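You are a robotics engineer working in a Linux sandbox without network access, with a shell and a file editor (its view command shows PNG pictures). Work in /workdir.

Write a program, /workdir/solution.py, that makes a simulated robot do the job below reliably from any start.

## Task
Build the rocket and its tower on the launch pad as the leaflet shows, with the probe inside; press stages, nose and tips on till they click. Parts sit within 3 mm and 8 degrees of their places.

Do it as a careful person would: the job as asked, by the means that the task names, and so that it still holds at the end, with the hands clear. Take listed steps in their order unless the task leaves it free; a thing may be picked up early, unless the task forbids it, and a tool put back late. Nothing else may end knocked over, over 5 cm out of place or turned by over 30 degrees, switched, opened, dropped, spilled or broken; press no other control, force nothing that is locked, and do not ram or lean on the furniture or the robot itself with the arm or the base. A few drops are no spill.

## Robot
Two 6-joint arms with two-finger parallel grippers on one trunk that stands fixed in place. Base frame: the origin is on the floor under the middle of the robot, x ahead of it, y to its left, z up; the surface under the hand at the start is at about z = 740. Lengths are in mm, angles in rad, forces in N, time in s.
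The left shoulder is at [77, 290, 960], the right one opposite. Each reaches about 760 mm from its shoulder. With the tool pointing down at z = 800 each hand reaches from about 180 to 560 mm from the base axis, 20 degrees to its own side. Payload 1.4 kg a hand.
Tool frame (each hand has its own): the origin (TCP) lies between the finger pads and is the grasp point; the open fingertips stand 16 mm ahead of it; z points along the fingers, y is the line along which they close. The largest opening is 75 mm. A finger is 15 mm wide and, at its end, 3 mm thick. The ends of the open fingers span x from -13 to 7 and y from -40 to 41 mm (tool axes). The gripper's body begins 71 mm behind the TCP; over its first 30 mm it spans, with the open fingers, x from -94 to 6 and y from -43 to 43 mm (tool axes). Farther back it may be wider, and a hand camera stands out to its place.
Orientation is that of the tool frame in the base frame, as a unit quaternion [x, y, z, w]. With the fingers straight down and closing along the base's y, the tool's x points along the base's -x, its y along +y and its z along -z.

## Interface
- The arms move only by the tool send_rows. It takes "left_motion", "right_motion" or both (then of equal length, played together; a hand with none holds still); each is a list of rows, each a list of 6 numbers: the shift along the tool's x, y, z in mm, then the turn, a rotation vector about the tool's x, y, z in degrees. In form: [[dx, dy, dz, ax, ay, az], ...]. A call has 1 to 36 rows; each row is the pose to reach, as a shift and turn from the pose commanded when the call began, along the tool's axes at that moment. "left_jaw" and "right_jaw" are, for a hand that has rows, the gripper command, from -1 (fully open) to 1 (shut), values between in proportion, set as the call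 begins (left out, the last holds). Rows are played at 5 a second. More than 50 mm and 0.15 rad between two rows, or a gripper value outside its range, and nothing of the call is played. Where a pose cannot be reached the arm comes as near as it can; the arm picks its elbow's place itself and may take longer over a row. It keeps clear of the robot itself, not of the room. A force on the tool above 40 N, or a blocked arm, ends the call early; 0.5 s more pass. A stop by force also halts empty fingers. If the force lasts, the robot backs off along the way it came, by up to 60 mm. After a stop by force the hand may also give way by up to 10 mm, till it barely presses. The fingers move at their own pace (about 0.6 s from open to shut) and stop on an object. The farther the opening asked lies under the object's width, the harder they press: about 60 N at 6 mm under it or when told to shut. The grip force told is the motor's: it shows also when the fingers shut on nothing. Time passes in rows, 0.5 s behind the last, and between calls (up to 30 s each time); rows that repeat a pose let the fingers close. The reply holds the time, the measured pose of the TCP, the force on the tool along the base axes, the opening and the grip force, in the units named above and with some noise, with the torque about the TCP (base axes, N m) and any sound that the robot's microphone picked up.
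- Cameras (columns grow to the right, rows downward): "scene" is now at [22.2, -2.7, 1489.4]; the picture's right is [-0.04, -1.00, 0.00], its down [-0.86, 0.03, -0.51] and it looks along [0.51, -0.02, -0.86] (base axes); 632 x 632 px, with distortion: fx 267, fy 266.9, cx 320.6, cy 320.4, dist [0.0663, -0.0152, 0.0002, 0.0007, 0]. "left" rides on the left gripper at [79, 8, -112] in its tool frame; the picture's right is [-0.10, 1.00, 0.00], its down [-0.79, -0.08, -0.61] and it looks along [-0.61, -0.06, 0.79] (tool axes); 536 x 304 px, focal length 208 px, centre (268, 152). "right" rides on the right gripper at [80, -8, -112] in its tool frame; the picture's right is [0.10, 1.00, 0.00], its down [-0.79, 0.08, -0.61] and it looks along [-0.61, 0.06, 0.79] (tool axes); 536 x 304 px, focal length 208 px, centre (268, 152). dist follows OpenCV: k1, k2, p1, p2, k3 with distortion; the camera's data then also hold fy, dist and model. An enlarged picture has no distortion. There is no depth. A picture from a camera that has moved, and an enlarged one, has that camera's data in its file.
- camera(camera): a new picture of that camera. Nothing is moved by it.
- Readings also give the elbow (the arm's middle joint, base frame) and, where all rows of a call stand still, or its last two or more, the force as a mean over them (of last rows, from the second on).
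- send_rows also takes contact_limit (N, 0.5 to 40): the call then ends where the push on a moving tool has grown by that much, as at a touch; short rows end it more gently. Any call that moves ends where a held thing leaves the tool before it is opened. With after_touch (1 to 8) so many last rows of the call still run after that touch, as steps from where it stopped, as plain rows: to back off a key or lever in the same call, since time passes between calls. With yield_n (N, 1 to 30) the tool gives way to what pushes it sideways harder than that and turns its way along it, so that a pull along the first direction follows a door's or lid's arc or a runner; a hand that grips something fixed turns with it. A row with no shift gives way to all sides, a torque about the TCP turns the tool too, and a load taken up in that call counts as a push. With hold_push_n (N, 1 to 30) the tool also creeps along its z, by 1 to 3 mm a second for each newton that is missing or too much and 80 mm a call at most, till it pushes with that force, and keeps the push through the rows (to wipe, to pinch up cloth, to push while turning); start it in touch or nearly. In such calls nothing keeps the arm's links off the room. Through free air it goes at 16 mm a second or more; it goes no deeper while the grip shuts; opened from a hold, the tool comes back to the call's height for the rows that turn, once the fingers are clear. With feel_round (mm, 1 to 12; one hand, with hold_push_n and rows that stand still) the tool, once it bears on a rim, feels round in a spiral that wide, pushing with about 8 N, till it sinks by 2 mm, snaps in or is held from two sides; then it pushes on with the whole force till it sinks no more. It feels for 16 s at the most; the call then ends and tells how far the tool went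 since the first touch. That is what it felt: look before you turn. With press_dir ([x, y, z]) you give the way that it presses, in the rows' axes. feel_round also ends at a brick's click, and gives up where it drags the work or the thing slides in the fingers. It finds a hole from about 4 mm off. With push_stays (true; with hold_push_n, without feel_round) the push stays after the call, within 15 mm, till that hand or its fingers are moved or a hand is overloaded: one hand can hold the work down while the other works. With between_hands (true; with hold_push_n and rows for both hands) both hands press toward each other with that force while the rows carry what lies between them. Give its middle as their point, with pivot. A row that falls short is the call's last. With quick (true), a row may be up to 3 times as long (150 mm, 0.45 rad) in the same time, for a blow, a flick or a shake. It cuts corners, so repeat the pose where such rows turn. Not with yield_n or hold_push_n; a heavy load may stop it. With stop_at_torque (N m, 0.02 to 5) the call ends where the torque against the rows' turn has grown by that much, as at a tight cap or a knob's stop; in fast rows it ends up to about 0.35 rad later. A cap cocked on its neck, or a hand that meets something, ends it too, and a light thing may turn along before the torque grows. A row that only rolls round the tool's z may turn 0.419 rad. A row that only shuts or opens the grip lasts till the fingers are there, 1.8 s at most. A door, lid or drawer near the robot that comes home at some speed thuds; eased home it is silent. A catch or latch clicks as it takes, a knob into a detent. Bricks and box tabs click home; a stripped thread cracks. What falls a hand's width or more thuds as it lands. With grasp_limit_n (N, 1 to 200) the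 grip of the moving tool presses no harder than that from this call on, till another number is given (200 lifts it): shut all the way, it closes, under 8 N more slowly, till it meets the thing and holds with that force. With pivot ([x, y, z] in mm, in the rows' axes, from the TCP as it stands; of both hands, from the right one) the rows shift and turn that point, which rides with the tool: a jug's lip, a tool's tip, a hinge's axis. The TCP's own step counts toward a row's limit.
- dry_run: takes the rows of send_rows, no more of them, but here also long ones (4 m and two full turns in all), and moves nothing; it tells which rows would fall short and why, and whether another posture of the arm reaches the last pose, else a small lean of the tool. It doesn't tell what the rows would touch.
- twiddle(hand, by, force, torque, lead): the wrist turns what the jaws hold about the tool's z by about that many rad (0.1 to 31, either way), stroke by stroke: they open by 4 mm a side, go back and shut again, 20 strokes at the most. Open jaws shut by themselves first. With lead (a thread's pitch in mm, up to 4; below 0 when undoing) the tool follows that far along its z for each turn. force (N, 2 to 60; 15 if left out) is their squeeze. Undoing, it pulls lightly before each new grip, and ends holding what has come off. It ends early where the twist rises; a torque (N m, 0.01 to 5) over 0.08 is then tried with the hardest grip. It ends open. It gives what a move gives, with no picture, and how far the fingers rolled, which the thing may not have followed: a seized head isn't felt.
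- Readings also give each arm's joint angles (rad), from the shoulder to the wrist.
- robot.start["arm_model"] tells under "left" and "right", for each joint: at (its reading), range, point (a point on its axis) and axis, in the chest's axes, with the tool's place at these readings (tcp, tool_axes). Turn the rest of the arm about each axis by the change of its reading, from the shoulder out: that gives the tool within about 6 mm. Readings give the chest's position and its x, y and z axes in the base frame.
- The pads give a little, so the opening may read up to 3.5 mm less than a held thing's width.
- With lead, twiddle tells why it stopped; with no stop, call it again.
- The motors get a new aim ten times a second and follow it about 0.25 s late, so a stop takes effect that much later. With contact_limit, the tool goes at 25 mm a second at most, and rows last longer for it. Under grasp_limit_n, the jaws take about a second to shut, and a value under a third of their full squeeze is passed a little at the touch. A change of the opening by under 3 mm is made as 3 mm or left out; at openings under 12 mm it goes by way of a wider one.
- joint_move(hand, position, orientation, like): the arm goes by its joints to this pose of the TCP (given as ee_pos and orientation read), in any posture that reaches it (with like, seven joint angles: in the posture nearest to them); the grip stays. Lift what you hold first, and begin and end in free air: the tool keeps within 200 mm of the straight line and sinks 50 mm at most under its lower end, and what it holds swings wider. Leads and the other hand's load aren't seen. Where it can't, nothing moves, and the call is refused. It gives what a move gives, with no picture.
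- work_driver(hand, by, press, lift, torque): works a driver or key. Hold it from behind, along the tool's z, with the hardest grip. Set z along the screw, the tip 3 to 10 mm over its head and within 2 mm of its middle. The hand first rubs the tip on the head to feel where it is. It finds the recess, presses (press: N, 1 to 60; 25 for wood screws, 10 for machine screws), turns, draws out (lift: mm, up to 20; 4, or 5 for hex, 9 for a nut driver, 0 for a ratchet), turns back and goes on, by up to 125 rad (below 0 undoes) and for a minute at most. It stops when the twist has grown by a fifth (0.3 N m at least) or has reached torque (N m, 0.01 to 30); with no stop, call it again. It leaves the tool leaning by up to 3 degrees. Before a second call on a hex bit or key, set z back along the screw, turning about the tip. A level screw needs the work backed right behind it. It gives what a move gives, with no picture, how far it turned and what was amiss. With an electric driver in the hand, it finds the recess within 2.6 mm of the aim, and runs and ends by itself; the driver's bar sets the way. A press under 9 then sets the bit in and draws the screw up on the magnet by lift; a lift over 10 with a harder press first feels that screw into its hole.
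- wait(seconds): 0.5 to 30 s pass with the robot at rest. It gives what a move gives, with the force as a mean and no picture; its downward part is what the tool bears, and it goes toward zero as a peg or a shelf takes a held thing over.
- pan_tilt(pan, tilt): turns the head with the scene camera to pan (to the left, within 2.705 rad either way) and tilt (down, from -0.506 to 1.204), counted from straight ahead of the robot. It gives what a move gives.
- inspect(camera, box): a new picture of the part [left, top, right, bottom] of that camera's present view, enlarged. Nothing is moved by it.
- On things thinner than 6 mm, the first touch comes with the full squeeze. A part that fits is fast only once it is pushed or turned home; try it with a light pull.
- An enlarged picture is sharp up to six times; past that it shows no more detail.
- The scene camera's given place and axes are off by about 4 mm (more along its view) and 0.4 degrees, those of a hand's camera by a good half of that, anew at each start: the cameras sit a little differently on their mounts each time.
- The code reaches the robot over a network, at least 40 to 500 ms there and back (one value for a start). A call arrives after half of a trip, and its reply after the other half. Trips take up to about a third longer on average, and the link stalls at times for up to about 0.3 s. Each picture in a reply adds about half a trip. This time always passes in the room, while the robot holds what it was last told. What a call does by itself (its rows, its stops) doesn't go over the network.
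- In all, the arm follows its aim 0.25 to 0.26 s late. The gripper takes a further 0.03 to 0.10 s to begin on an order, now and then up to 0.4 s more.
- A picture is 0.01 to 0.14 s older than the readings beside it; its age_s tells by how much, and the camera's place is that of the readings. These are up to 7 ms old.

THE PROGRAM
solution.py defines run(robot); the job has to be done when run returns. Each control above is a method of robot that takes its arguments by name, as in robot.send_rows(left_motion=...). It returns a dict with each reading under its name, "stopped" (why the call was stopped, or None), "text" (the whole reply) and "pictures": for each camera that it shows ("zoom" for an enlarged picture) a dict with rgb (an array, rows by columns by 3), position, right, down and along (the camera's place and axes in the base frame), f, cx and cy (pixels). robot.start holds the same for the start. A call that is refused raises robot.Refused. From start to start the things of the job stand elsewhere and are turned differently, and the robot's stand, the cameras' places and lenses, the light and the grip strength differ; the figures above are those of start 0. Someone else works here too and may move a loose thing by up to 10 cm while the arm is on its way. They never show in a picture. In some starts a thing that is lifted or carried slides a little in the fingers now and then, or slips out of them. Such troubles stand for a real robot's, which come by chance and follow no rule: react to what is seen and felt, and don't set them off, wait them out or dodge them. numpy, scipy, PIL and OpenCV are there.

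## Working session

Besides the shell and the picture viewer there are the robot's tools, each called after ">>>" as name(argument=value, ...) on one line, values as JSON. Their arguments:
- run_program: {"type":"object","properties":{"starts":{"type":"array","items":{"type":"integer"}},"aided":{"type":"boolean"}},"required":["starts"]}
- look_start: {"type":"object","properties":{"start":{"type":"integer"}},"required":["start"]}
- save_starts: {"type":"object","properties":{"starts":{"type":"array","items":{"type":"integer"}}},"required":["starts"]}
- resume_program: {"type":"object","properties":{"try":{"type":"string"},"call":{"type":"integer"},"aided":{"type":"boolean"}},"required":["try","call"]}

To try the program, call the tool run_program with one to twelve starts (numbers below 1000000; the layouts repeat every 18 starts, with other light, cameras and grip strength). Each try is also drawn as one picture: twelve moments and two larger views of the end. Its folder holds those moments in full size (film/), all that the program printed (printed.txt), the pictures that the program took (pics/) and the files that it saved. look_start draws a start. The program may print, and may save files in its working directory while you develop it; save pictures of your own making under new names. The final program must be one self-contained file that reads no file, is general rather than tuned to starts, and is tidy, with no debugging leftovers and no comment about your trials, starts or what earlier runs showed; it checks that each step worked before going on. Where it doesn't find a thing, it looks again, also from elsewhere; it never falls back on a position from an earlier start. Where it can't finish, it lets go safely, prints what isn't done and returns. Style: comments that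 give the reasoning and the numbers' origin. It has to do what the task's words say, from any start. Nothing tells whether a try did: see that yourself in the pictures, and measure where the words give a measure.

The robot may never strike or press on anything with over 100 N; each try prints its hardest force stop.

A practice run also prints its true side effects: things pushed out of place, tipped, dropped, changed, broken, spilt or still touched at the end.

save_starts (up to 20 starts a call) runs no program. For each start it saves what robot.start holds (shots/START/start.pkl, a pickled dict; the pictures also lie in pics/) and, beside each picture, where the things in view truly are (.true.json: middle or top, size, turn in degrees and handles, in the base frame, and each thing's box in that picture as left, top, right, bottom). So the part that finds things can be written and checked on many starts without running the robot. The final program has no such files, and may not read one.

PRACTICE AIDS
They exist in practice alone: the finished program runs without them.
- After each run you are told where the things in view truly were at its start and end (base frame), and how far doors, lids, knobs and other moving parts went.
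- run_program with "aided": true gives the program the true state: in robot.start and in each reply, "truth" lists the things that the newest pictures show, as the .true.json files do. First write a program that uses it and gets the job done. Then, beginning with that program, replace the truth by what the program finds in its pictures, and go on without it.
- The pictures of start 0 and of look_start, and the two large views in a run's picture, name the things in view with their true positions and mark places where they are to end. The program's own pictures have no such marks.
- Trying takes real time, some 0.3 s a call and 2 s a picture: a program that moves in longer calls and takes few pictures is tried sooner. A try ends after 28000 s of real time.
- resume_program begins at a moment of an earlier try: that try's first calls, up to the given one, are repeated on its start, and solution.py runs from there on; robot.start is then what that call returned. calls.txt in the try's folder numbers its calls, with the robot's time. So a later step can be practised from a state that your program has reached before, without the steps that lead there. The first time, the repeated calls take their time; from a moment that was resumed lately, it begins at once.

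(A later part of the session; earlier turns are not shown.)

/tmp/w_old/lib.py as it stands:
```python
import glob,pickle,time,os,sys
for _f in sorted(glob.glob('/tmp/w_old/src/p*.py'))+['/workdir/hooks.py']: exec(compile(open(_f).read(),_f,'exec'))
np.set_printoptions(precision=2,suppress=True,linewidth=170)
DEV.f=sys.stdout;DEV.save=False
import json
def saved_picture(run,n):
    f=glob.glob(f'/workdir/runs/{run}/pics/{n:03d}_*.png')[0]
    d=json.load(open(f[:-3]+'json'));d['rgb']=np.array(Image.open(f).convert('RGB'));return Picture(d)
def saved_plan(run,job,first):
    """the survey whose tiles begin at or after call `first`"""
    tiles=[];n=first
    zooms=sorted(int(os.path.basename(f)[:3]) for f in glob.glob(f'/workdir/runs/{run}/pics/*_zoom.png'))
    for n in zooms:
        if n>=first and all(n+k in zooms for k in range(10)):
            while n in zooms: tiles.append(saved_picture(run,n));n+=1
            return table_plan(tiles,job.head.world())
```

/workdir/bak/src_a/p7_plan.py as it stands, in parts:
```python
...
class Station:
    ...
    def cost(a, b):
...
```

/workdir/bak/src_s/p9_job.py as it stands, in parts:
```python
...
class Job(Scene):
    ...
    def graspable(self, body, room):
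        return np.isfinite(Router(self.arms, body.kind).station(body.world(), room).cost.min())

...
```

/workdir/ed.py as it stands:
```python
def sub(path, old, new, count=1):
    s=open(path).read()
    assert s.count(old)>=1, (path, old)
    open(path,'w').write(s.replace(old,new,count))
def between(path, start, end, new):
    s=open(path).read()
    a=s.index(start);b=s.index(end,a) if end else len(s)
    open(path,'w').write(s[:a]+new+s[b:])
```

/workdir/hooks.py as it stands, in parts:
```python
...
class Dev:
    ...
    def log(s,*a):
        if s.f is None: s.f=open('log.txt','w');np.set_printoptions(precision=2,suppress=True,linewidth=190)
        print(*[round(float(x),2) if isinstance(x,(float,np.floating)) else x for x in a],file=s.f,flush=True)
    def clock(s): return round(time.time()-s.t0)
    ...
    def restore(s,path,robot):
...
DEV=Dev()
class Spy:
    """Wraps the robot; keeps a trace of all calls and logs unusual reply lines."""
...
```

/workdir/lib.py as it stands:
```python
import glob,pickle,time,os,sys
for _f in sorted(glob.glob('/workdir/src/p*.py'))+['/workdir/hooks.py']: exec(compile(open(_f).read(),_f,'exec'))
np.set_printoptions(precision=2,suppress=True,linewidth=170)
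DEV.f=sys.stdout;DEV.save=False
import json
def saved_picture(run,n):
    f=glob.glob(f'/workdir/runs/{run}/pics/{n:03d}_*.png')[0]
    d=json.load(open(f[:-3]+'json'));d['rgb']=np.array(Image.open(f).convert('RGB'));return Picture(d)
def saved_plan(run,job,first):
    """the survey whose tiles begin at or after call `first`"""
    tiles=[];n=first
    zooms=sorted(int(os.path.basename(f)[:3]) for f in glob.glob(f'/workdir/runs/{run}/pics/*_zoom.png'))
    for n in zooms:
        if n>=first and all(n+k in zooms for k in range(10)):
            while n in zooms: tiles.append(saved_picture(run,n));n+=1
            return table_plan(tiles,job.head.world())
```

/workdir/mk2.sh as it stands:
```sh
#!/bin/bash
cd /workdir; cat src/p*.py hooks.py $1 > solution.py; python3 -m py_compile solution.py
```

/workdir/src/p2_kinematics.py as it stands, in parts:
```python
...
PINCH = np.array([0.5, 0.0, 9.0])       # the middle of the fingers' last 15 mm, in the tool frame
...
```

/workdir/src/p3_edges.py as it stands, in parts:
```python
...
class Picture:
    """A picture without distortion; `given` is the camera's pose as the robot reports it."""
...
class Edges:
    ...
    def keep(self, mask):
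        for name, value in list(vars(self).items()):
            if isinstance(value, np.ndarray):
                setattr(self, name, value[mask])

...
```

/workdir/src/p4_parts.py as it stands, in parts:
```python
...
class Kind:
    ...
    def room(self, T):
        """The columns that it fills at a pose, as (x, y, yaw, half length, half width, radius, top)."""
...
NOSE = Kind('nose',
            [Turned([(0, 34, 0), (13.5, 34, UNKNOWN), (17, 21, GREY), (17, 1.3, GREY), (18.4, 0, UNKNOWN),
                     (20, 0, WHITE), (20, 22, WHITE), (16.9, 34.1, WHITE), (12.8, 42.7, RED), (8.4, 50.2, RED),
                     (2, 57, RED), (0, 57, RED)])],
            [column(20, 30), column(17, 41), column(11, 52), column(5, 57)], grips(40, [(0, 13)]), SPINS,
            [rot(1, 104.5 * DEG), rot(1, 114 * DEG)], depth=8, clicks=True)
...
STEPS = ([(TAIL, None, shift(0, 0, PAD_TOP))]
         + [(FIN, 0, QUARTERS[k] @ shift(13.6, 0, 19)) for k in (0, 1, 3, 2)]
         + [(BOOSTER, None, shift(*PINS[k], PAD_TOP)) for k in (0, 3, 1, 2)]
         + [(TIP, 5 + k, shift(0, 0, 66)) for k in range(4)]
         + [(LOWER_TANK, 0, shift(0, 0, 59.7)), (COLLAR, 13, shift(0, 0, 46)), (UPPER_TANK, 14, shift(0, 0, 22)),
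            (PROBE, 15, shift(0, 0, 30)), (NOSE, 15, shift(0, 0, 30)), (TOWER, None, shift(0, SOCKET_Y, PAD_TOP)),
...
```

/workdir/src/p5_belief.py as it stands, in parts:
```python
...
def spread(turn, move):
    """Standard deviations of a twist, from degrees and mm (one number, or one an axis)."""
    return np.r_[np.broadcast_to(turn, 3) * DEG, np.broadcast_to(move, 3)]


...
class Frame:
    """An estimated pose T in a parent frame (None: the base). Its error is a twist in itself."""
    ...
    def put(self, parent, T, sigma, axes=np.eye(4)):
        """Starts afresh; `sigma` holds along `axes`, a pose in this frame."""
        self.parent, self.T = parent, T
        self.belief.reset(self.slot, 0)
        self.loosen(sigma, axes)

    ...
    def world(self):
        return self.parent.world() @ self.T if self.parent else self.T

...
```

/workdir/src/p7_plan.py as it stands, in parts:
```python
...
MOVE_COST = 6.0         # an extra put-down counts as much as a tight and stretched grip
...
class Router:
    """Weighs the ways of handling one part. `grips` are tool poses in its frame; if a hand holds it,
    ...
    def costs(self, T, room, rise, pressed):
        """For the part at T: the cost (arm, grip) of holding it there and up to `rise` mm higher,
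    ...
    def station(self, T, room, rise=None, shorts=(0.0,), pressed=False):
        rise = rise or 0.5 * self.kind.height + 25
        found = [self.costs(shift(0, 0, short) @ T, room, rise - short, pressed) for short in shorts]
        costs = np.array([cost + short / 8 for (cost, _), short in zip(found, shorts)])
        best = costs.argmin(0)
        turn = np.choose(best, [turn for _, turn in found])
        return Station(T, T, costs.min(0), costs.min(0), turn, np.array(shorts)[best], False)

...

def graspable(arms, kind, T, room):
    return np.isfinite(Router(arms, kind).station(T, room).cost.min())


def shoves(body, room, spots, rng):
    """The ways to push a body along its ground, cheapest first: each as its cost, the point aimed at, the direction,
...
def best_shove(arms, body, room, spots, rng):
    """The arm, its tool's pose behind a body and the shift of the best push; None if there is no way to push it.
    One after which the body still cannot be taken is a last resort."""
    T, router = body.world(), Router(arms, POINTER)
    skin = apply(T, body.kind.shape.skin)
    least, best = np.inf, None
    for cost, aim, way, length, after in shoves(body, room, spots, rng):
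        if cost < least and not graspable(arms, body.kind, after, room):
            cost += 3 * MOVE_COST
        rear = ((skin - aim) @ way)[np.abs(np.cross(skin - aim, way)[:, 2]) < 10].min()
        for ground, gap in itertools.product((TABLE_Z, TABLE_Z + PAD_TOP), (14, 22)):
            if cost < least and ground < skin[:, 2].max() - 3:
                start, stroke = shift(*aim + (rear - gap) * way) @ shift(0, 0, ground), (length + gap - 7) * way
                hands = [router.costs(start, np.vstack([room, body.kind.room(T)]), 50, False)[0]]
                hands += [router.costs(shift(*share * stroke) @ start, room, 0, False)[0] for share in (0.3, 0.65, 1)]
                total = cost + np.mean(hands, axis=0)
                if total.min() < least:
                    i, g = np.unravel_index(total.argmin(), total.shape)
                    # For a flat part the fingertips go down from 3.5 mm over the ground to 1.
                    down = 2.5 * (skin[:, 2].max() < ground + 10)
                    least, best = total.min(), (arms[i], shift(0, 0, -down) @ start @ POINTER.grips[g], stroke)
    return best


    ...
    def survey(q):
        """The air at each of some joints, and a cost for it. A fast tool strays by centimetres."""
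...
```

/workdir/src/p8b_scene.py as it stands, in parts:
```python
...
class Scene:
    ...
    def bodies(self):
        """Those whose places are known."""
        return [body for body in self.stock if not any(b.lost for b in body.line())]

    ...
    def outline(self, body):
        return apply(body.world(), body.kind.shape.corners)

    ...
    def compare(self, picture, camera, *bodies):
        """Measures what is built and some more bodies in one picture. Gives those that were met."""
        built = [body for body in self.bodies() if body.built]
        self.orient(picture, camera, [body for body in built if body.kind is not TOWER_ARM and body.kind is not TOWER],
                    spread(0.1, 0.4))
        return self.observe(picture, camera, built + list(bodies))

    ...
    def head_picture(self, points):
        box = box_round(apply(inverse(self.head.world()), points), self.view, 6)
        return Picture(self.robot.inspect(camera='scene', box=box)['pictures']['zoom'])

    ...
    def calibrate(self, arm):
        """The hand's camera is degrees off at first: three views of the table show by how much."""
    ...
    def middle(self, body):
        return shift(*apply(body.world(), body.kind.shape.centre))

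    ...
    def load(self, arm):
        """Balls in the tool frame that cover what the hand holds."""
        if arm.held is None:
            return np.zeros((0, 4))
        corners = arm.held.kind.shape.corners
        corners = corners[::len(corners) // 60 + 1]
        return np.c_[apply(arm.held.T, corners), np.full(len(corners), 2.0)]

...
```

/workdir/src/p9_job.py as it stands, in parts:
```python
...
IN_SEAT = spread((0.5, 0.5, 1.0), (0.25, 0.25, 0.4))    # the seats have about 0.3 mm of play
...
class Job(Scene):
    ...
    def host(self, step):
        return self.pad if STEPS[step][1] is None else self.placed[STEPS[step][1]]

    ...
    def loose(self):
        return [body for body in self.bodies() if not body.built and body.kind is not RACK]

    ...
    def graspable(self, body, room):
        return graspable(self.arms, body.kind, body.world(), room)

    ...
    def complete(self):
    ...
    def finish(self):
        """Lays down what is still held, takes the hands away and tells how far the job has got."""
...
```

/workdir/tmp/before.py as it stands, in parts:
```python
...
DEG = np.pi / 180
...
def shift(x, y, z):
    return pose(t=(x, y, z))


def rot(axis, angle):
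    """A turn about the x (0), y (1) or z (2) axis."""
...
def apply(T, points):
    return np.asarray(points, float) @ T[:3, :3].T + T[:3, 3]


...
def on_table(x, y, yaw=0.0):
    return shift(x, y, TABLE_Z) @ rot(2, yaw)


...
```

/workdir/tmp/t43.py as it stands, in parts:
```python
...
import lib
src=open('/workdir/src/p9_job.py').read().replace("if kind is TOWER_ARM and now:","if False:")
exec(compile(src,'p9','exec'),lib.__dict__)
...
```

```bash
cd /workdir && cmp solution.py bak/final_s.py; sed -n 40,75p src/p6_arm.py; sed -n 1,20p hooks.py; sed -n 46,100p hooks.py; sed -n 20,95p src/p5_belief.py
```

```text
    def __init__(self, robot, belief, name):
        self.robot, self.belief, self.name = robot, belief, name
        self.side = 1 if name == 'left' else -1
        self.base = shift(*SHOULDER * (1, self.side, 1))
        self.shoulder = Frame(belief, None, self.base, spread((0.3, 0.7, 0.1), 3.5))
        self.errors = np.array([np.zeros(6), GIVE, PLAY, np.zeros(6)])
        self.short = 8.0
        self.slot = belief.enrol(self, 25)
        belief.reset(self.slot, np.diag(np.r_[10, np.array([1.2, 1.2, 1.2, 2.5, 2.5, 2.5]) * DEG, 0.6 * GIVE,
                                              0.5 * PLAY, DRIFT] ** 2))
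        self.stickiness = np.ones((2, 6))       # a factor on the friction, learnt for each way of turning
        self.in_step, self.calls = True, 0      # is `aim` the commanded pose? for how many calls has it been?
        self.q = self.aim = None
        self.held = self.width = None           # the body in the hand, and the opening that goes with it
        self.sound = self.slipped = False       # is the hold fit to seat it? has it given way?
        self.clicks = self.setbacks = 0         # clicks heard in all; setbacks with the present hold
        self.take_readings(robot.start)
        self.view = Picture(robot.start['pictures'][name])
        self.mount = inverse(self.base @ forward(self.q)) @ self.view.given
        self.mount_samples = 1
        self.camera = Frame(belief, self, self.mount, spread(0.3, 2.0))
        self.park = np.array([1.2 * self.side, -0.15, 0.15, -0.25, 0, 0])

    # -- where it is --

    def parked(self):
        return np.abs(self.q - self.park).max() < 0.1

    def correct(self, step):
        self.short += step[0]
        self.errors += step[1:].reshape(4, 6)

    def error_terms(self, q, lead):
        return np.array([np.ones(6), gravity_torques(q), -np.clip(lead / (0.25 * DEG), -1, 1), np.ones(6)])

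import pickle,time,os,traceback
from PIL import Image
class Dev:
    n=0;t0=time.time();f=None;save=True;plans=0;last=None
    def log(s,*a):
        if s.f is None: s.f=open('log.txt','w');np.set_printoptions(precision=2,suppress=True,linewidth=190)
        print(*[round(float(x),2) if isinstance(x,(float,np.floating)) else x for x in a],file=s.f,flush=True)
    def clock(s): return round(time.time()-s.t0)
    def reply(s,arm,r):
        if arm.name+'_contact_force' in r: s.last=r
        for l in r['text'].split('\n'):
            if l.startswith(('heard','stopped')): s.log('    !!',l)
    def checkpoint(s,job):
        os.makedirs('ck',exist_ok=True);G=globals();names={id(v):k for k,v in G.items() if isinstance(v,(type,Kind))}
        class P(pickle.Pickler):
            def persistent_id(p,o):
                if o is job.robot: return 'ROBOT'
                if isinstance(o,Picture): o.blurred={};o.rgb=o.rgb[:1,:1]
                return names.get(id(o)) if isinstance(o,Kind) or (isinstance(o,type) and o.__module__==Kind.__module__) else None
        with open('ck/%d.pkl'%s.calls,'wb') as f: P(f).dump(job)
        if arm and not np.abs(pic.turn-np.eye(4)).any():
            pickle.dump(dict(n=s.n,pic=s.pics,cam=camera.world()@pic.turn,tool=arm.world(),opening=arm.opening,bodies=[(b.kind.name,b.world(),b.built,b is arm.held,getattr(b,'last',None) if b in bodies else None) for b in job.bodies()]),s.sf);s.sf.flush()
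        th=job.things(camera.parent);E=Edges(pic,camera.world()@pic.turn,th,range(len(th)))
        im=pic.rgb.clip(0,255).astype('u1').copy()
        if len(E.pixel):
            off,st=E.match(2.5)
            for p,o,t in zip(E.pixel,off,st): cv2.circle(im,tuple(np.round(p*4).astype(int).tolist()),2,(0,255,0) if t>.2 and abs(o)<1.3 else (255,0,255),-1,cv2.LINE_AA,2)
        cv2.putText(im,str(s.n),(4,16),0,.5,(0,255,255))
        os.makedirs('ov',exist_ok=True);Image.fromarray(im).save('ov/%03d.jpg'%s.n,quality=88)
DEV=Dev()
class Spy:
    """Wraps the robot; keeps a trace of all calls and logs unusual reply lines."""
    STD=('clock','left_','right_','chest','head pan','left joints allow','right joints allow','heard','stopped','stops so far')
    def __init__(s,robot):
        s._r=robot;s.start=robot.start;s.Refused=robot.Refused;s.n=0;s.f=open('trace.pkl','wb');DEV.sf=open('scenes2.pkl','wb');DEV.pics=-1;s.truth=None
    def __getattr__(s,name):
        fn=getattr(s._r,name)
        def call(**k):
            r=fn(**k);s.n+=1
            if 'truth' in r: s.truth=r['truth']
            odd=[l for l in r['text'].split('\n') if l.strip() and not l.startswith(s.STD)]
            if name in('camera','inspect'): DEV.pics+=1
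            else:
                for l in odd: DEV.log('    ##',s.n,name,l[:260])
            pickle.dump((s.n,name,k,{a:b for a,b in r.items() if a!='pictures'},DEV.extra),s.f);s.f.flush();DEV.extra=None
            DEV.calls=s.n
            return r
        return call
DEV.extra=None;DEV.calls=0
        self.used += count
        return slice(self.used - count, self.used)

    def reset(self, slot, covariance):
        self.P[slot], self.P[:, slot] = 0, 0
        self.P[slot, slot] = covariance

    def update(self, A, information, pull):
        """Takes in a measurement of A x, given in information form about the present values."""
        PA = self.P @ A.T
        damping = np.linalg.inv(np.eye(len(A)) + information @ A @ PA)
        step = PA @ damping @ pull
        self.P -= PA @ damping @ information @ PA.T
        self.P = (self.P + self.P.T) / 2
        for member in self.members:
            member.correct(step[member.slot])


class Frame:
    """An estimated pose T in a parent frame (None: the base). Its error is a twist in itself."""

    def __init__(self, belief, parent, T, sigma):
        self.belief, self.slot = belief, belief.enrol(self, 6)
        self.put(parent, T, sigma)

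    def put(self, parent, T, sigma, axes=np.eye(4)):
        """Starts afresh; `sigma` holds along `axes`, a pose in this frame."""
        self.parent, self.T = parent, T
        self.belief.reset(self.slot, 0)
        self.loosen(sigma, axes)

    def loosen(self, sigma, axes=np.eye(4)):
        B = adjoint(axes) * sigma
        self.belief.P[self.slot, self.slot] += B @ B.T

    def settle(self, T, sigma):
        """Takes it as known, to `sigma`, that the pose is T."""
        A = np.eye(Belief.SIZE)[self.slot]
        self.belief.update(A, np.diag(sigma ** -2), twist_of(inverse(self.T) @ T) / sigma ** 2)

    def correct(self, step):
        self.T = self.T @ small_pose(step)

    def world(self):
        return self.parent.world() @ self.T if self.parent else self.T

    def jacobian(self):
        """This frame's twist in the base frame for each error in the filter."""
        J = self.parent.jacobian() if self.parent else np.zeros((6, Belief.SIZE))
        J[:, self.slot] += adjoint(self.world())
        return J


class Body(Frame):
    """A thing on the table, in the rack, in a hand or on the rocket."""

    def __init__(self, belief, kind, parent=None, T=np.eye(4), sigma=np.zeros(6)):
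        self.kind = kind
        self.built = False          # has it been put in its place, and checked there?
        self.clicked = self.fallen = False
        self.lost = parent is None
        self.doubts = 0             # pictures in a row that should have shown it and did not
        self.misses = self.laid = 0     # tries in a row to take it; times that it was put down lying
        super().__init__(belief, parent, T, sigma)

    def relabel(self, turn):
        """Turns its frame by one of the turns after which it is the same."""
        self.T, A, P = self.T @ turn, adjoint(inverse(turn)), self.belief.P
        P[self.slot] = A @ P[self.slot]
        P[:, self.slot] = P[:, self.slot] @ A.T

    def line(self):
        """It, and the bodies that it stands on."""
        return [self] + (self.parent.line() if isinstance(self.parent, Body) else [])
```

```bash
cd /workdir && cat > body_r.py <<'E'
PAD_AT,STEP,LAYOUT=(510.6,31),17,10
def rebuilt(robot):
    start=dict(robot.wait(seconds=.5));start['pictures']={n:robot.camera(camera=n)['pictures'][n] for n in('left','right')}
    spy=Spy(robot);spy.start=start;job=Job(spy);spy.n=DEV.calls=CALL+3
    _,job.clutter,job.spots=pickle.load(open(f'/workdir/tiles/found{LAYOUT}.pkl','rb'))
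    job.pad.put(None,on_table(*PAD_AT),spread((.1,.1,.5),(2,2,.3)));job.pad.lost=False
    for step in range(STEP):
        kind,_,place=STEPS[step];b=next(b for b in job.stock if b.kind is kind and not b.built)
        b.put(job.host(step),place,IN_SEAT);b.lost=False;b.built=b.clicked=True;job.placed[step]=b
    next(b for b in job.stock if b.kind is STEPS[STEP][0] and not b.built).fallen=True
    robot.pan_tilt(pan=0.0,tilt=0.95);job.view=Picture(robot.camera(camera='scene')['pictures']['scene'])
    job.head=Frame(job.belief,None,job.view.given,spread(0.4,(4,4,7)));spy.n+=2
    job.compare(job.head_picture(np.vstack([job.outline(b) for b in job.bodies()])),job.head)
    job.survey()
    for arm in job.arms: job.calibrate(arm)
    return job
CALL=658
def run(robot):
    try:
        job=rebuilt(robot);job.complete();job.finish()
    except Exception:
        DEV.log(traceback.format_exc());raise
    DEV.log('end',DEV.clock())
E
./mk2.sh body_r.py
```

```text
(no output)
```

>>> resume_program(try="067_start154", call=658)

```text
start 154: the program ran to its end; ended at 1717 s after 259 calls; force stops 1, the hardest at 40 N; side effects: none; picture: runs/068_start154/film.png
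truly, at the start (base frame, mm): rocket tail middle [424.0, 344.0, 774.0], turned 56.0 degrees; rocket fin middle [360.0, 144.0, 766.0], turned -23.0 degrees; rocket fin middle [346.0, 111.0, 766.0], turned -23.0 degrees; rocket fin middle [332.0, 78.0, 766.0], turned -23.0 degrees; rocket fin middle [317.0, 45.0, 766.0], turned -23.0 degrees; space probe middle [624.0, 170.0, 755.0], turned 123.0 degrees; side booster middle [496.0, -276.0, 777.0], turned -25.0 degrees; side booster middle [506.0, -76.0, 777.0], turned -118.0 degrees; side booster middle [577.0, -124.0, 777.0], turned 39.0 degrees; side booster middle [333.0, -120.0, 777.0], turned -86.0 degrees; launch tower middle [456.0, 200.0, 817.0], turned -109.0 degrees; tower arm middle [523.0, -187.0, 746.0], turned 175.0 degrees; lower tank middle [391.0, 257.0, 767.0], turned 150.0 degrees; tapered collar middle [377.0, 441.0, 755.0], turned -3.0 degrees; upper tank middle [576.0, 283.0, 759.0], turned -108.0 degrees; nose cone middle [530.0, 407.0, 758.0], turned -121.0 degrees
truly, at the end (base frame, mm): rocket tail middle [510.0, 31.0, 787.0], turned 0.0 degrees; rocket fin middle [474.0, 30.0, 791.0], turned 180.0 degrees; rocket fin middle [546.0, 31.0, 791.0], turned 0.0 degrees; rocket fin middle [510.0, 67.0, 791.0], turned 90.0 degrees; rocket fin middle [510.0, -5.0, 791.0], turned -90.0 degrees; side booster middle [477.0, -2.0, 790.0], turned 14.0 degrees; side booster middle [477.0, 65.0, 790.0], turned -108.0 degrees; side booster middle [544.0, 64.0, 790.0], turned 58.0 degrees; side booster middle [544.0, -2.0, 790.0], turned -67.0 degrees; launch tower middle [510.0, 121.0, 830.0], turned -90.0 degrees; tower arm middle [510.0, 93.0, 898.0], turned -90.0 degrees; lower tank middle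 [510.0, 31.0, 840.0], turned -157.0 degrees; tapered collar middle [510.0, 31.0, 874.0], turned 12.0 degrees; upper tank middle [510.0, 31.0, 899.0], turned -99.0 degrees; nose cone middle [510.0, 31.0, 939.0], turned -31.0 degrees; booster tip middle [477.0, 65.0, 833.0], turned -180.0 degrees
Setback: no way is found to fit the nose
Setback: the nose has been pushed aside
Setback: the nose is not between the fingers
Setback: the nose has been pushed aside
Setback: the left arm did not get where it was sent
The rocket and its tower are built.
```

```bash
cd /workdir; cp bak/final_s.py solution.py; grep -v "hover\|pic orient\|travel" runs/068_start154/log.txt | cut -c1-200 | grep -n "==\|!!\|found\|##\|lifted\|gripped\|slid n" | head -70
```

```text
2:  found rack [338.99  92.55 740.  ] 1.0 was -
3:  found tower [455.27 199.74 740.  ] 1.0 was -
4:  found tower arm [ 550.68 -188.89  740.  ] 1.0 was -
5:  found nose [ 660.25 -111.3   764.05] -0.23 was -
15:!! SETBACK no way is found to fit the nose
16:== recover []
18:== shove nose right at [ 665.6  -142.3   765.61] by [ 0. 90.  0.] along [ 0.79  0.   -0.61] call 692
21:!! SETBACK the nose has been pushed aside
22:== recover ['nose']
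24:  found nose [660.93 -61.2  769.31] -0.41 was -
26:== step 17 pick nose right cost 24.4 lean 15 at [661. -52. 771.] table short 0.0 t 2500 call 712
29:    slid nose 0.28 0.87 [ 1.63 -9.74  0.56  6.41  2.62 -2.46]
31:!! SETBACK the nose is not between the fingers
32:== recover ['nose']
34:  found nose [663.1  -67.09 763.11] -0.18 was [656.52 -63.5  764.89]
35:== shove nose right at [670.75 -97.22 765.61] by [ 0. 65.  0.] along [ 0.56  0.56 -0.61] call 721
38:!! SETBACK the nose has been pushed aside
39:== recover ['nose']
41:  found nose [652.36 -60.1  769.31] -0.41 was -
43:== step 17 pick nose right cost 19.51 lean 51 at [655. -55. 770.] table short 0.0 t 2674 call 744
48:  gripped 38.9
50:  lifted True [ 0.1  -0.14  0.03 -0.09  0.18  0.1 ] 38.9
51:== step 17 deliver nose right cost 16.16 lean 51 at [359. 281. 771.] table short 0.0 t 2763 call 756
56:== step 17 pick nose left cost 9.4 lean -25 at [363. 295. 773.] seat short 0 t 2831 call 766
61:  gripped 39.6
63:  lifted True [-0.   -0.1   1.19 -0.12 -0.11 -0.17] 39.6
64:== step 17 deliver nose left cost 7.77 lean 90 at [504.  28. 921.] seat short 0 t 2855 call 783
68:!! SETBACK the left arm did not get where it was sent
69:== recover []
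71:    slid nose 0.34 0.91 [-0.44  0.09  0.02  1.16  0.25 -1.07]
74:== step 17 deliver nose left cost 8.61 lean 91 at [509.  37. 922.] seat short 0 t 2941 call 799
87:    !! heard: snap
91:== step 18 pick tower left cost 0.3 lean 30 at [452. 200. 850.] seat short 0 t 3132 call 821
95:  gripped 23.4
97:  lifted True [ 0.06 -0.72  0.02 -0.17  0.07 -0.15] 23.4
98:== step 18 deliver tower left cost 0.26 lean 29 at [508. 120. 862.] seat short 0 t 3148 call 830
111:== step 19 pick tower arm right cost 9.13 lean 22 at [ 547. -190.  761.] table short 0.0 t 3234 call 853
115:  gripped 21.2
117:  lifted True [-0.06  0.64  0.17  0.3   0.09 -0.38] 21.2
118:== step 19 deliver tower arm right cost 8.28 lean 23 at [ 331. -103.  762.] table short 0.0 t 3279 call 866
123:== step 19 pick tower arm left cost 1.69 lean 38 at [ 341. -122.  761.] seat short 0 t 3315 call 876
127:  gripped 13.0
129:  lifted True [ 0.25 -0.01 -0.44  0.16  0.04 -0.28] 13.0
130:== step 19 deliver tower arm left cost 0.96 lean 38 at [510.  99. 914.] seat short 0 t 3349 call 888
148:== last look: tower off 0.72 [] [509.79  30.08 740.13]
```

```bash
cd /workdir && ls runs/068_start154/ck | sort -n | head -5; cat > t53.py <<'E'
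from lib import *
for ck in sys.argv[1:]:
    job=DEV.restore(f'runs/068_start154/ck/{ck}.pkl',None)
    b=[b for b in job.loose() if b.kind is NOSE][0];room=job.room(b);T=b.world();m=job.middle(b)[:3,3]
    print(ck,'middle',m,'heading',np.degrees(np.arctan2(T[1,2],T[0,2])).round(),'z',T[2,2].round(2),'graspable',job.graspable(b,room))
    print(' turned:',''.join('#' if graspable(job.arms,NOSE,shift(*m)@rot(2,a*DEG)@shift(*-m)@T,room) else '.' for a in range(-90,91,10)))
    S=shoves(b,room,job.spots,np.random.default_rng(0));n=0
    import builtins;G=globals();keep=G['shoves']
    for s in S:
        G['shoves']=lambda *a,s=s:[s];w=best_shove(job.arms,b,room,job.spots,job.rng)
        if w: print('  cost %.1f'%s[0],'aim',(s[1]-m)[:2].round(),'way',s[2][:2],'len',round(s[3]),'graspable after',graspable(job.arms,NOSE,s[4],room),w[0].name)
    G['shoves']=keep
E
export OMP_NUM_THREADS=1; timeout 300 python3 t53.py $(ls runs/068_start154/ck | sort -n | sed 's/.pkl//' | sed -n '2p;4p')
```

```text
687.pkl
692.pkl
712.pkl
721.pkl
744.pkl
```

```bash
cd /workdir && uptime; ps aux --sort=-%cpu | head -5 | cut -c1-160; export OMP_NUM_THREADS=1 OPENBLAS_NUM_THREADS=1; time timeout 120 python3 -u t53.py 692
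```

```text
 00:11:03 up 21:34,  0 users,  load average: 1.08, 0.74, 0.36
USER       PID %CPU %MEM    VSZ   RSS TTY      STAT START   TIME COMMAND
root         1  0.6  0.3  67636 14508 ?        S<Ll Dec29   7:53 /process_api --firecracker-init --addr 0.0.0.0:2024 --max-ws-buffer-size 32768 --block-local-co
root     15156  0.2  0.0      0     0 ?        I    Dec29   0:12 [kdamond.0]
root        43  0.0  0.0      0     0 ?        SN   Dec29   0:20 [khugepaged]
692 middle [668.86 -86.63 757.41] heading 70.0 z -0.24 graspable False
 turned: ########...........
  cost -0.2 aim [-3. -8.] way [-0.71 -0.71] len 30 graspable after True right
  cost 0.0 aim [-3. -8.] way [-0.87 -0.5 ] len 30 graspable after True right
  cost 0.1 aim [-3. -8.] way [-0.71 -0.71] len 75 graspable after True right
  cost 0.1 aim [-3. -8.] way [-0.5  -0.87] len 75 graspable after True right
  cost 0.2 aim [-3. -8.] way [-0.26  0.97] len 75 graspable after True right
  cost 0.4 aim [-3. -8.] way [-0.71  0.71] len 30 graspable after True right
  cost 0.4 aim [-3. -8.] way [-0.87 -0.5 ] len 75 graspable after True right
  cost 0.6 aim [-3. -8.] way [-0.5  -0.87] len 50 graspable after True right
  cost 0.6 aim [-3. -8.] way [-0.97 -0.26] len 30 graspable after True right
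  cost 0.7 aim [-3. -8.] way [-0.97  0.26] len 50 graspable after True right
  cost 1.1 aim [-3. -8.] way [-0.87 -0.5 ] len 50 graspable after True right
  cost 1.1 aim [-3. -8.] way [-0.97 -0.26] len 75 graspable after True right
  cost 1.1 aim [-3. -8.] way [-0.5   0.87] len 50 graspable after True right
  cost 1.1 aim [-3. -8.] way [-0.97  0.26] len 30 graspable after True right
  cost 1.2 aim [-3. -8.] way [-0.71 -0.71] len 50 graspable after True right
  cost 1.2 aim [-3. -8.] way [-1.  0.] len 30 graspable after True right
  cost 1.4 aim [-3. -8.] way [-0.97 -0.26] len 50 graspable after True right
  cost 1.6 aim [-3. -8.] way [-0.71  0.71] len 50 graspable after True right
  cost 1.8 aim [-3. -8.] way [-0.5  -0.87] len 30 graspable after True right
  cost 2.0 aim [-3. -8.] way [-0.26  0.97] len 50 graspable after True right
  cost 2.1 aim [-3. -8.] way [-0.5   0.87] len 75 graspable after True right
  cost 2.1 aim [-3. -8.] way [-1.  0.] len 50 graspable after True right
  cost 2.2 aim [-3. -8.] way [-0.5   0.87] len 30 graspable after True right
  cost 2.3 aim [-3. -8.] way [-0.87  0.5 ] len 30 graspable after True right
  cost 2.3 aim [-3. -8.] way [-0.26  0.97] len 30 graspable after True right
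  cost 2.4 aim [-3. -8.] way [-0.87  0.5 ] len 50 graspable after True right
  cost 3.0 aim [-3. -8.] way [-0.26 -0.97] len 50 graspable after True right
real	2m0.007s
user	1m42.051s
sys	0m17.850s
```

```bash
cd /workdir && sed -i 's/import builtins;G=globals()/G=best_shove.__globals__/' t53.py; export OMP_NUM_THREADS=1 OPENBLAS_NUM_THREADS=1; time timeout 150 python3 -u t53.py 692 721 744
```

```text
692 middle [668.86 -86.63 757.41] heading 70.0 z -0.24 graspable False
 turned: ########...........
  cost 4.9 aim [-3. -8.] way [0. 1.] len 75 graspable after True right
  cost 5.5 aim [-3. -8.] way [0. 1.] len 50 graspable after True right
  cost 5.6 aim [-3. -8.] way [0. 1.] len 30 graspable after False right
  cost 6.4 aim [-3. -8.] way [0.26 0.97] len 30 graspable after False right
  cost 6.5 aim [-20. -17.] way [-0.5   0.87] len 27 graspable after True right
  cost 7.1 aim [-21. -13.] way [-0.26  0.97] len 27 graspable after True right
  cost 8.2 aim [-15.  -1.] way [0.5  0.87] len 21 graspable after True right
  cost 8.6 aim [-21.  -8.] way [0. 1.] len 25 graspable after True right
  cost 8.7 aim [ 10. -11.] way [0.26 0.97] len 22 graspable after False right
  cost 8.9 aim [ 11. -16.] way [0.5  0.87] len 24 graspable after False right
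  cost 8.9 aim [-17.  -4.] way [0.26 0.97] len 23 graspable after True right
  cost 10.8 aim [-21. -13.] way [ 0.26 -0.97] len 27 graspable after False right
  cost 10.8 aim [-13.   2.] way [0.71 0.71] len 22 graspable after False right
721 middle [674.67 -41.49 757.91] heading 66.0 z -0.18 graspable False
 turned: ..######...........
  cost 5.9 aim [-4. -8.] way [0. 1.] len 50 graspable after True right
  cost 6.0 aim [-4. -8.] way [0. 1.] len 75 graspable after True right
  cost 6.8 aim [-4. -8.] way [0. 1.] len 30 graspable after True right
  cost 6.9 aim [-4. -8.] way [0.26 0.97] len 30 graspable after False right
  cost 7.6 aim [ 10. -11.] way [0.26 0.97] len 22 graspable after False right
  cost 7.7 aim [-20. -17.] way [-0.5   0.87] len 27 graspable after True right
  cost 8.7 aim [-16.  -1.] way [0.5  0.87] len 22 graspable after True right
  cost 8.7 aim [-22. -12.] way [-0.26  0.97] len 27 graspable after True right
  cost 9.3 aim [-19.  -4.] way [0.26 0.97] len 24 graspable after True right
  cost 9.4 aim [-22.  -8.] way [0. 1.] len 26 graspable after True right
  cost 9.6 aim [  9. -15.] way [0.5  0.87] len 23 graspable after False right
  cost 11.9 aim [-22. -12.] way [ 0.26 -0.97] len 27 graspable after False right
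744 middle [665.22 -37.28 757.74] heading 61.0 z -0.4 graspable True
 turned: ...#############...
  cost -0.3 aim [-4. -7.] way [-0.26  0.97] len 30 graspable after True right
  cost 1.1 aim [-4. -7.] way [-0.26  0.97] len 50 graspable after True right
  cost 1.6 aim [-4. -7.] way [-0.26  0.97] len 75 graspable after True right
  cost 1.8 aim [-4. -7.] way [0. 1.] len 75 graspable after True right
  cost 2.4 aim [-4. -7.] way [0. 1.] len 50 graspable after True right
  cost 3.3 aim [-4. -7.] way [0. 1.] len 30 graspable after True right
  cost 3.7 aim [-4. -7.] way [0.26 0.97] len 30 graspable after True right
  cost 4.2 aim [-22.  -7.] way [0. 1.] len 26 graspable after True right
  cost 4.5 aim [-23. -12.] way [-0.26  0.97] len 27 graspable after True right
  cost 4.7 aim [-20.  -2.] way [0.26 0.97] len 24 graspable after True right
  cost 4.7 aim [-20. -16.] way [-0.5   0.87] len 27 graspable after True right
  cost 5.0 aim [11. -7.] way [0. 1.] len 23 graspable after False right
  cost 5.7 aim [  9. -10.] way [0.26 0.97] len 22 graspable after False right
  cost 6.0 aim [-16.   0.] way [0.5  0.87] len 22 graspable after True right
  cost 6.3 aim [  8. -14.] way [0.5  0.87] len 22 graspable after False right
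  cost 6.8 aim [-4. -7.] way [0.5  0.87] len 30 graspable after False right
  cost 7.0 aim [-4. -7.] way [0.26 0.97] len 50 graspable after True right
  cost 7.2 aim [-14.   3.] way [0.71 0.71] len 21 graspable after True right
  cost 7.4 aim [  8. -19.] way [0.71 0.71] len 25 graspable after False right
  cost 7.4 aim [-23. -12.] way [ 0.26 -0.97] len 27 graspable after True right
  cost 7.5 aim [-4. -7.] way [0.26 0.97] len 75 graspable after False right
  cost 8.6 aim [-9. 11.] way [0.97 0.26] len 26 graspable after True right
  cost 8.8 aim [-20. -16.] way [ 0.5  -0.87] len 27 graspable after True right
  cost 8.9 aim [  1. -26.] way [0.97 0.26] len 28 graspable after False right
  cost 9.0 aim [-12.   6.] way [0.87 0.5 ] len 23 graspable after True right
  cost 9.3 aim [  5. -23.] way [0.87 0.5 ] len 27 graspable after False right
  cost 10.4 aim [-17. -20.] way [ 0.71 -0.71] len 27 graspable after False right
  cost 10.4 aim [-4. 15.] way [1. 0.] len 29 graspable after True right
  cost 10.7 aim [ 2. 16.] way [ 0.97 -0.26] len 32 graspable after True right
  cost 10.7 aim [-13. -22.] way [ 0.87 -0.5 ] len 26 graspable after False right
  cost 10.8 aim [ -4. -26.] way [1. 0.] len 27 graspable after False right
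  cost 11.5 aim [ -9. -25.] way [ 0.97 -0.26] len 27 graspable after False right
  cost 11.7 aim [ 8. 14.] way [ 0.87 -0.5 ] len 32 graspable after True right
real	0m24.813s
user	0m22.138s
sys	0m2.640s
```

```bash
cd /workdir && cat > tmp/e.py <<'E'
from ed import sub
sub('src/p7_plan.py','''def graspable(arms, kind, T, room):
    return np.isfinite(Router(arms, kind).station(T, room).cost.min())


''','')
sub('src/p7_plan.py','''    One after which the body still cannot be taken is a last resort."""''','''    The harder the body would be to take after it, the more a push costs."""''')
sub('src/p7_plan.py','''        if cost < least and not graspable(arms, body.kind, after, room):
            cost += 3 * MOVE_COST
''','''        if cost < least:
            cost += min(Router(arms, body.kind).station(after, room).cost.min(), 4 * MOVE_COST)
''')
sub('src/p9_job.py',"        return graspable(self.arms, body.kind, body.world(), room)","        return np.isfinite(Router(self.arms, body.kind).station(body.world(), room).cost.min())")
E
PYTHONPATH=. python3 tmp/e.py; cat > t53.py <<'E'
from lib import *
for ck in sys.argv[1:]:
    job=DEV.restore(f'runs/068_start154/ck/{ck}.pkl',None)
    b=[b for b in job.loose() if b.kind is NOSE][0];room=job.room(b);m=job.middle(b)[:3,3]
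    G=best_shove.__globals__;keep=G['shoves']
    for s in keep(b,room,job.spots,np.random.default_rng(0)):
        G['shoves']=lambda *a,s=s:[s];w=best_shove(job.arms,b,room,job.spots,job.rng)
        if w: print('  cost %.1f'%s[0],'aim',(s[1]-m)[:2].round(),'way',s[2][:2],'len',round(s[3]),'grip after %.1f'%Router(job.arms,NOSE).station(s[4],room).cost.min())
    G['shoves']=keep;t=time.time();w=best_shove(job.arms,b,room,job.spots,job.rng);print(ck,apply(w[1],PINCH),w[2],time.time()-t)
E
export OMP_NUM_THREADS=1 OPENBLAS_NUM_THREADS=1; timeout 100 python3 -u t53.py 692
cat >> body_r.py <<'E'
class Stop(BaseException): pass
_put_down=Job.put_down
def put_down(self,*a):
    _put_down(self,*a);raise Stop
Job.put_down=put_down
_run=run
def run(robot):
    try: _run(robot)
    except Stop: DEV.log('stopped after the put-down',DEV.clock())
E
./mk2.sh body_r.py
```

```text
  cost 4.9 aim [-3. -8.] way [0. 1.] len 75 grip after 5.1
  cost 5.5 aim [-3. -8.] way [0. 1.] len 50 grip after 6.4
  cost 5.6 aim [-3. -8.] way [0. 1.] len 30 grip after inf
  cost 6.4 aim [-3. -8.] way [0.26 0.97] len 30 grip after inf
  cost 6.5 aim [-20. -17.] way [-0.5   0.87] len 27 grip after 1.3
  cost 7.1 aim [-21. -13.] way [-0.26  0.97] len 27 grip after 1.6
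  cost 8.2 aim [-15.  -1.] way [0.5  0.87] len 21 grip after 4.6
  cost 8.6 aim [-21.  -8.] way [0. 1.] len 25 grip after 2.4
  cost 8.7 aim [ 10. -11.] way [0.26 0.97] len 22 grip after inf
  cost 8.9 aim [ 11. -16.] way [0.5  0.87] len 24 grip after inf
  cost 8.9 aim [-17.  -4.] way [0.26 0.97] len 23 grip after 3.3
  cost 10.8 aim [-21. -13.] way [ 0.26 -0.97] len 27 grip after inf
  cost 10.8 aim [-13.   2.] way [0.71 0.71] len 22 grip after inf
692 [ 648.27 -135.66  765.7 ] [ 0.   40.33  0.  ] 4.82679009437561
```

>>> resume_program(try="067_start154", call=658)

```text
start 154: the program ran to its end; ended at 1308 s after 75 calls; force stops 0; side effects: none; picture: runs/069_start154/film.png
truly, at the start (base frame, mm): rocket tail middle [424.0, 344.0, 774.0], turned 56.0 degrees; rocket fin middle [360.0, 144.0, 766.0], turned -23.0 degrees; rocket fin middle [346.0, 111.0, 766.0], turned -23.0 degrees; rocket fin middle [332.0, 78.0, 766.0], turned -23.0 degrees; rocket fin middle [317.0, 45.0, 766.0], turned -23.0 degrees; space probe middle [624.0, 170.0, 755.0], turned 123.0 degrees; side booster middle [496.0, -276.0, 777.0], turned -25.0 degrees; side booster middle [506.0, -76.0, 777.0], turned -118.0 degrees; side booster middle [577.0, -124.0, 777.0], turned 39.0 degrees; side booster middle [333.0, -120.0, 777.0], turned -86.0 degrees; launch tower middle [456.0, 200.0, 817.0], turned -109.0 degrees; tower arm middle [523.0, -187.0, 746.0], turned 175.0 degrees; lower tank middle [391.0, 257.0, 767.0], turned 150.0 degrees; tapered collar middle [377.0, 441.0, 755.0], turned -3.0 degrees; upper tank middle [576.0, 283.0, 759.0], turned -108.0 degrees; nose cone middle [530.0, 407.0, 758.0], turned -121.0 degrees
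truly, at the end (base frame, mm): rocket tail middle [511.0, 31.0, 787.0], turned 0.0 degrees; rocket fin middle [474.0, 30.0, 791.0], turned -180.0 degrees; rocket fin middle [547.0, 31.0, 791.0], turned 0.0 degrees; rocket fin middle [510.0, 67.0, 791.0], turned 90.0 degrees; rocket fin middle [510.0, -5.0, 791.0], turned -90.0 degrees; space probe middle [511.0, 31.0, 926.0], turned 146.0 degrees; side booster middle [477.0, -2.0, 790.0], turned 14.0 degrees; side booster middle [477.0, 65.0, 790.0], turned -108.0 degrees; side booster middle [544.0, 64.0, 790.0], turned 58.0 degrees; side booster middle [544.0, -2.0, 790.0], turned -67.0 degrees; launch tower middle [456.0, 200.0, 817.0], turned -109.0 degrees; tower arm middle [523.0, -187.0, 746.0], turned 175.0 degrees; lower tank middle [511.0, 31.0, 840.0], turned -157.0 degrees; tapered collar middle [511.0, 31.0, 874.0], turned 13.0 degrees; upper tank middle [511.0, 31.0, 899.0], turned -99.0 degrees; nose cone middle [413.0, -380.0, 758.0], turned -169.0 degrees
Setback: no way is found to fit the nose
Setback: the nose has been pushed aside
```

```bash
cd /workdir && cp bak/final_s.py solution.py; grep "==\|!!\|found nose\|##\|lifted\|gripped\|slid n\|stopped" runs/069_start154/log.txt | cut -c1-180
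```

```text
  found nose [ 659.63 -111.7   764.71] -0.25 was -
    slid nose 0.71 0.92 [-0.82 -0.59  1.26 -0.24  0.06  0.42]
!! SETBACK no way is found to fit the nose
== recover []
== shove nose right at [ 658.54 -141.46  765.7 ] by [-10.87  40.58   0.  ] along [ 0.71  0.   -0.71] call 692
!! SETBACK the nose has been pushed aside
== recover ['nose']
  found nose [646.5  -98.96 767.46] -0.36 was -
== step 17 pick nose right cost 18.24 lean 46 at [650. -94. 770.] table short 0.0 t 167 call 712
  gripped 39.2
  lifted True [ 0.09  0.04  0.02 -0.17  0.62  0.02] 39.2
== step 17 deliver nose right cost 16.05 lean 43 at [ 400. -399.  772.] table short 0.0 t 220 call 723
stopped after the put-down 264
```

```bash
cd /workdir && cmp solution.py bak/final_s.py && echo same; diff -r src bak/src_s | head -150; ls runs 2>/dev/null | tail -5; ls
```

```text
same
diff -r src/p7_plan.py bak/src_s/p7_plan.py
225,249d224
< def shoves(body, room, spots, rng):
<     """The ways to push a body along its ground, cheapest first: each as its cost, the point aimed at, the direction,
<     the length and the body's pose after it. A good one ends on free ground near the robot, and does not set a round
<     part rolling."""
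<     T, found = body.world(), []
<     skin = apply(T, body.kind.shape.skin)
<     middle, walls = skin.mean(0) * [1, 1, 0], room[room[:, 6] > skin[:, 2].min() + 2]
<     for heading in np.arange(0, 360, 15) * DEG:
<         way, left = rot(2, heading)[:3, :2].T
<         across = (skin - middle) @ left
<         rolling = (body.kind.round or body.kind is TAIL) * abs(np.cross(way, T[:3, 2])[2])
<         # Pushed near its edge, a part turns about its middle by some 40 degrees before the finger slides off.
<         levers = (0.7 * across.min(), 0.7 * across.max()) if body.kind.round else ()
<         for lever, length in [(0, 30), (0, 50), (0, 75)] + [(lever, abs(lever) + 8) for lever in levers]:
<             slide = length * (0.4 if lever else 1) * way
<             air = distances(skin + np.linspace(0, 1, 11)[:, None, None] * slide, walls)
<             jammed, end = (air == 0).sum(1), middle + slide
<             if jammed.max() <= jammed[0] + 3 and np.linalg.norm((spots - end)[:, :2], axis=1).min() < 25:
<                 cost = (length / 40 - min(air[-1].min(), 25) / 3 + np.linalg.norm(end[:2] - (400, 0)) / 50
<                         + 3 * rolling + 2 * bool(lever) + 2 * rng.random())
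<                 after = shift(*end) @ rot(2, -40 * DEG * np.sign(lever)) @ shift(*-middle) @ T
<                 found.append((cost, middle + lever * left, way, length, after))
<     return sorted(found, key=lambda shove: shove[0])
< 
< 
251,253c226,228
<     """The arm, its tool's pose behind a body and the shift of the best push; None if there is no way to push it.
<     The harder the body would be to take after it, the more a push costs."""
<     T, router = body.world(), Router(arms, POINTER)
---
>     """The arm, its tool's pose behind a body and the shift that push the body along its ground; None if there is
>     no way to. A good one ends on free ground near the robot, and does not set a round part rolling."""
>     T, router, pushes = body.world(), Router(arms, POINTER), []
254a230,238
>     middle, walls = skin.mean(0) * [1, 1, 0], room[room[:, 6] > skin[:, 2].min() + 2]
>     for heading, length in itertools.product(np.arange(0, 360, 15) * DEG, (30, 50, 75)):
>         way = rot(2, heading)[:3, 0]
>         air = distances(skin + np.linspace(0, length, 11)[:, None, None] * way, walls)
>         jammed, end = (air == 0).sum(1), (middle + length * way)[:2]
>         if jammed.max() <= jammed[0] + 3 and np.linalg.norm(spots[:, :2] - end, axis=1).min() < 25:
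>             rolling = (body.kind.round or body.kind is TAIL) * abs(np.cross(way, T[:3, 2])[2])
>             pushes.append((length / 40 - min(air[-1].min(), 25) / 3 + np.linalg.norm(end - (400, 0)) / 50
>                            + 3 * rolling + 2 * rng.random(), length, way))
256,259c240,241
<     for cost, aim, way, length, after in shoves(body, room, spots, rng):
<         if cost < least:
<             cost += min(Router(arms, body.kind).station(after, room).cost.min(), 4 * MOVE_COST)
<         rear = ((skin - aim) @ way)[np.abs(np.cross(skin - aim, way)[:, 2]) < 10].min()
---
>     for cost, length, way in sorted(pushes, key=lambda push: push[0]):
>         rear = ((skin - middle) @ way)[np.abs(np.cross(skin - middle, way)[:, 2]) < 10].min()
262c244
<                 start, stroke = shift(*aim + (rear - gap) * way) @ shift(0, 0, ground), (length + gap - 7) * way
---
>                 start, stroke = shift(*middle + (rear - gap) * way) @ shift(0, 0, ground), (length + gap - 7) * way
067_start163
067_start164
067_start165
068_start154
069_start154
__pycache__
bak
body.py
body_drop.py
body_h.py
body_n.py
body_r.py
boxfit.py
bundle.py
dev.py
dims.py
ed.py
exp1.py
exp2.py
exp3.py
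exp4.py
exp5.py
exp6.py
final_head.py
final_run.py
hooks.py
kin.py
kin_test.py
lib.py
m.py
mk.sh
mk2.sh
mkfinal.sh
mkh.sh
mkx.sh
mont.py
pics
plot.py
pv.py
replay.py
resume.sh
resume1.sh
resumeh.sh
resumex.sh
runs
sc.py
shots
solution.py
src
start0
t1.py
t10.py
t11.py
t2.py
t20.py
t21.py
t22.py
t23.py
t24.py
t25.py
t26.py
t27.py
t28.py
t29.py
t3.py
t30.py
t31.py
t32.py
t33.py
t34.py
t35.py
t36.py
t37.py
t38.py
t39.py
t4.py
t40.py
t41.py
t42.py
t43.py
t44.py
t45.py
t46.py
t47.py
t48.py
t49.py
t5.py
t50.py
t51.py
t52.py
t53.py
t6.py
t7.py
t8.py
t9.py
tiles
tj.py
tmp
tools.py
tr.py
truth.py
turnfit.py
v.sh
```

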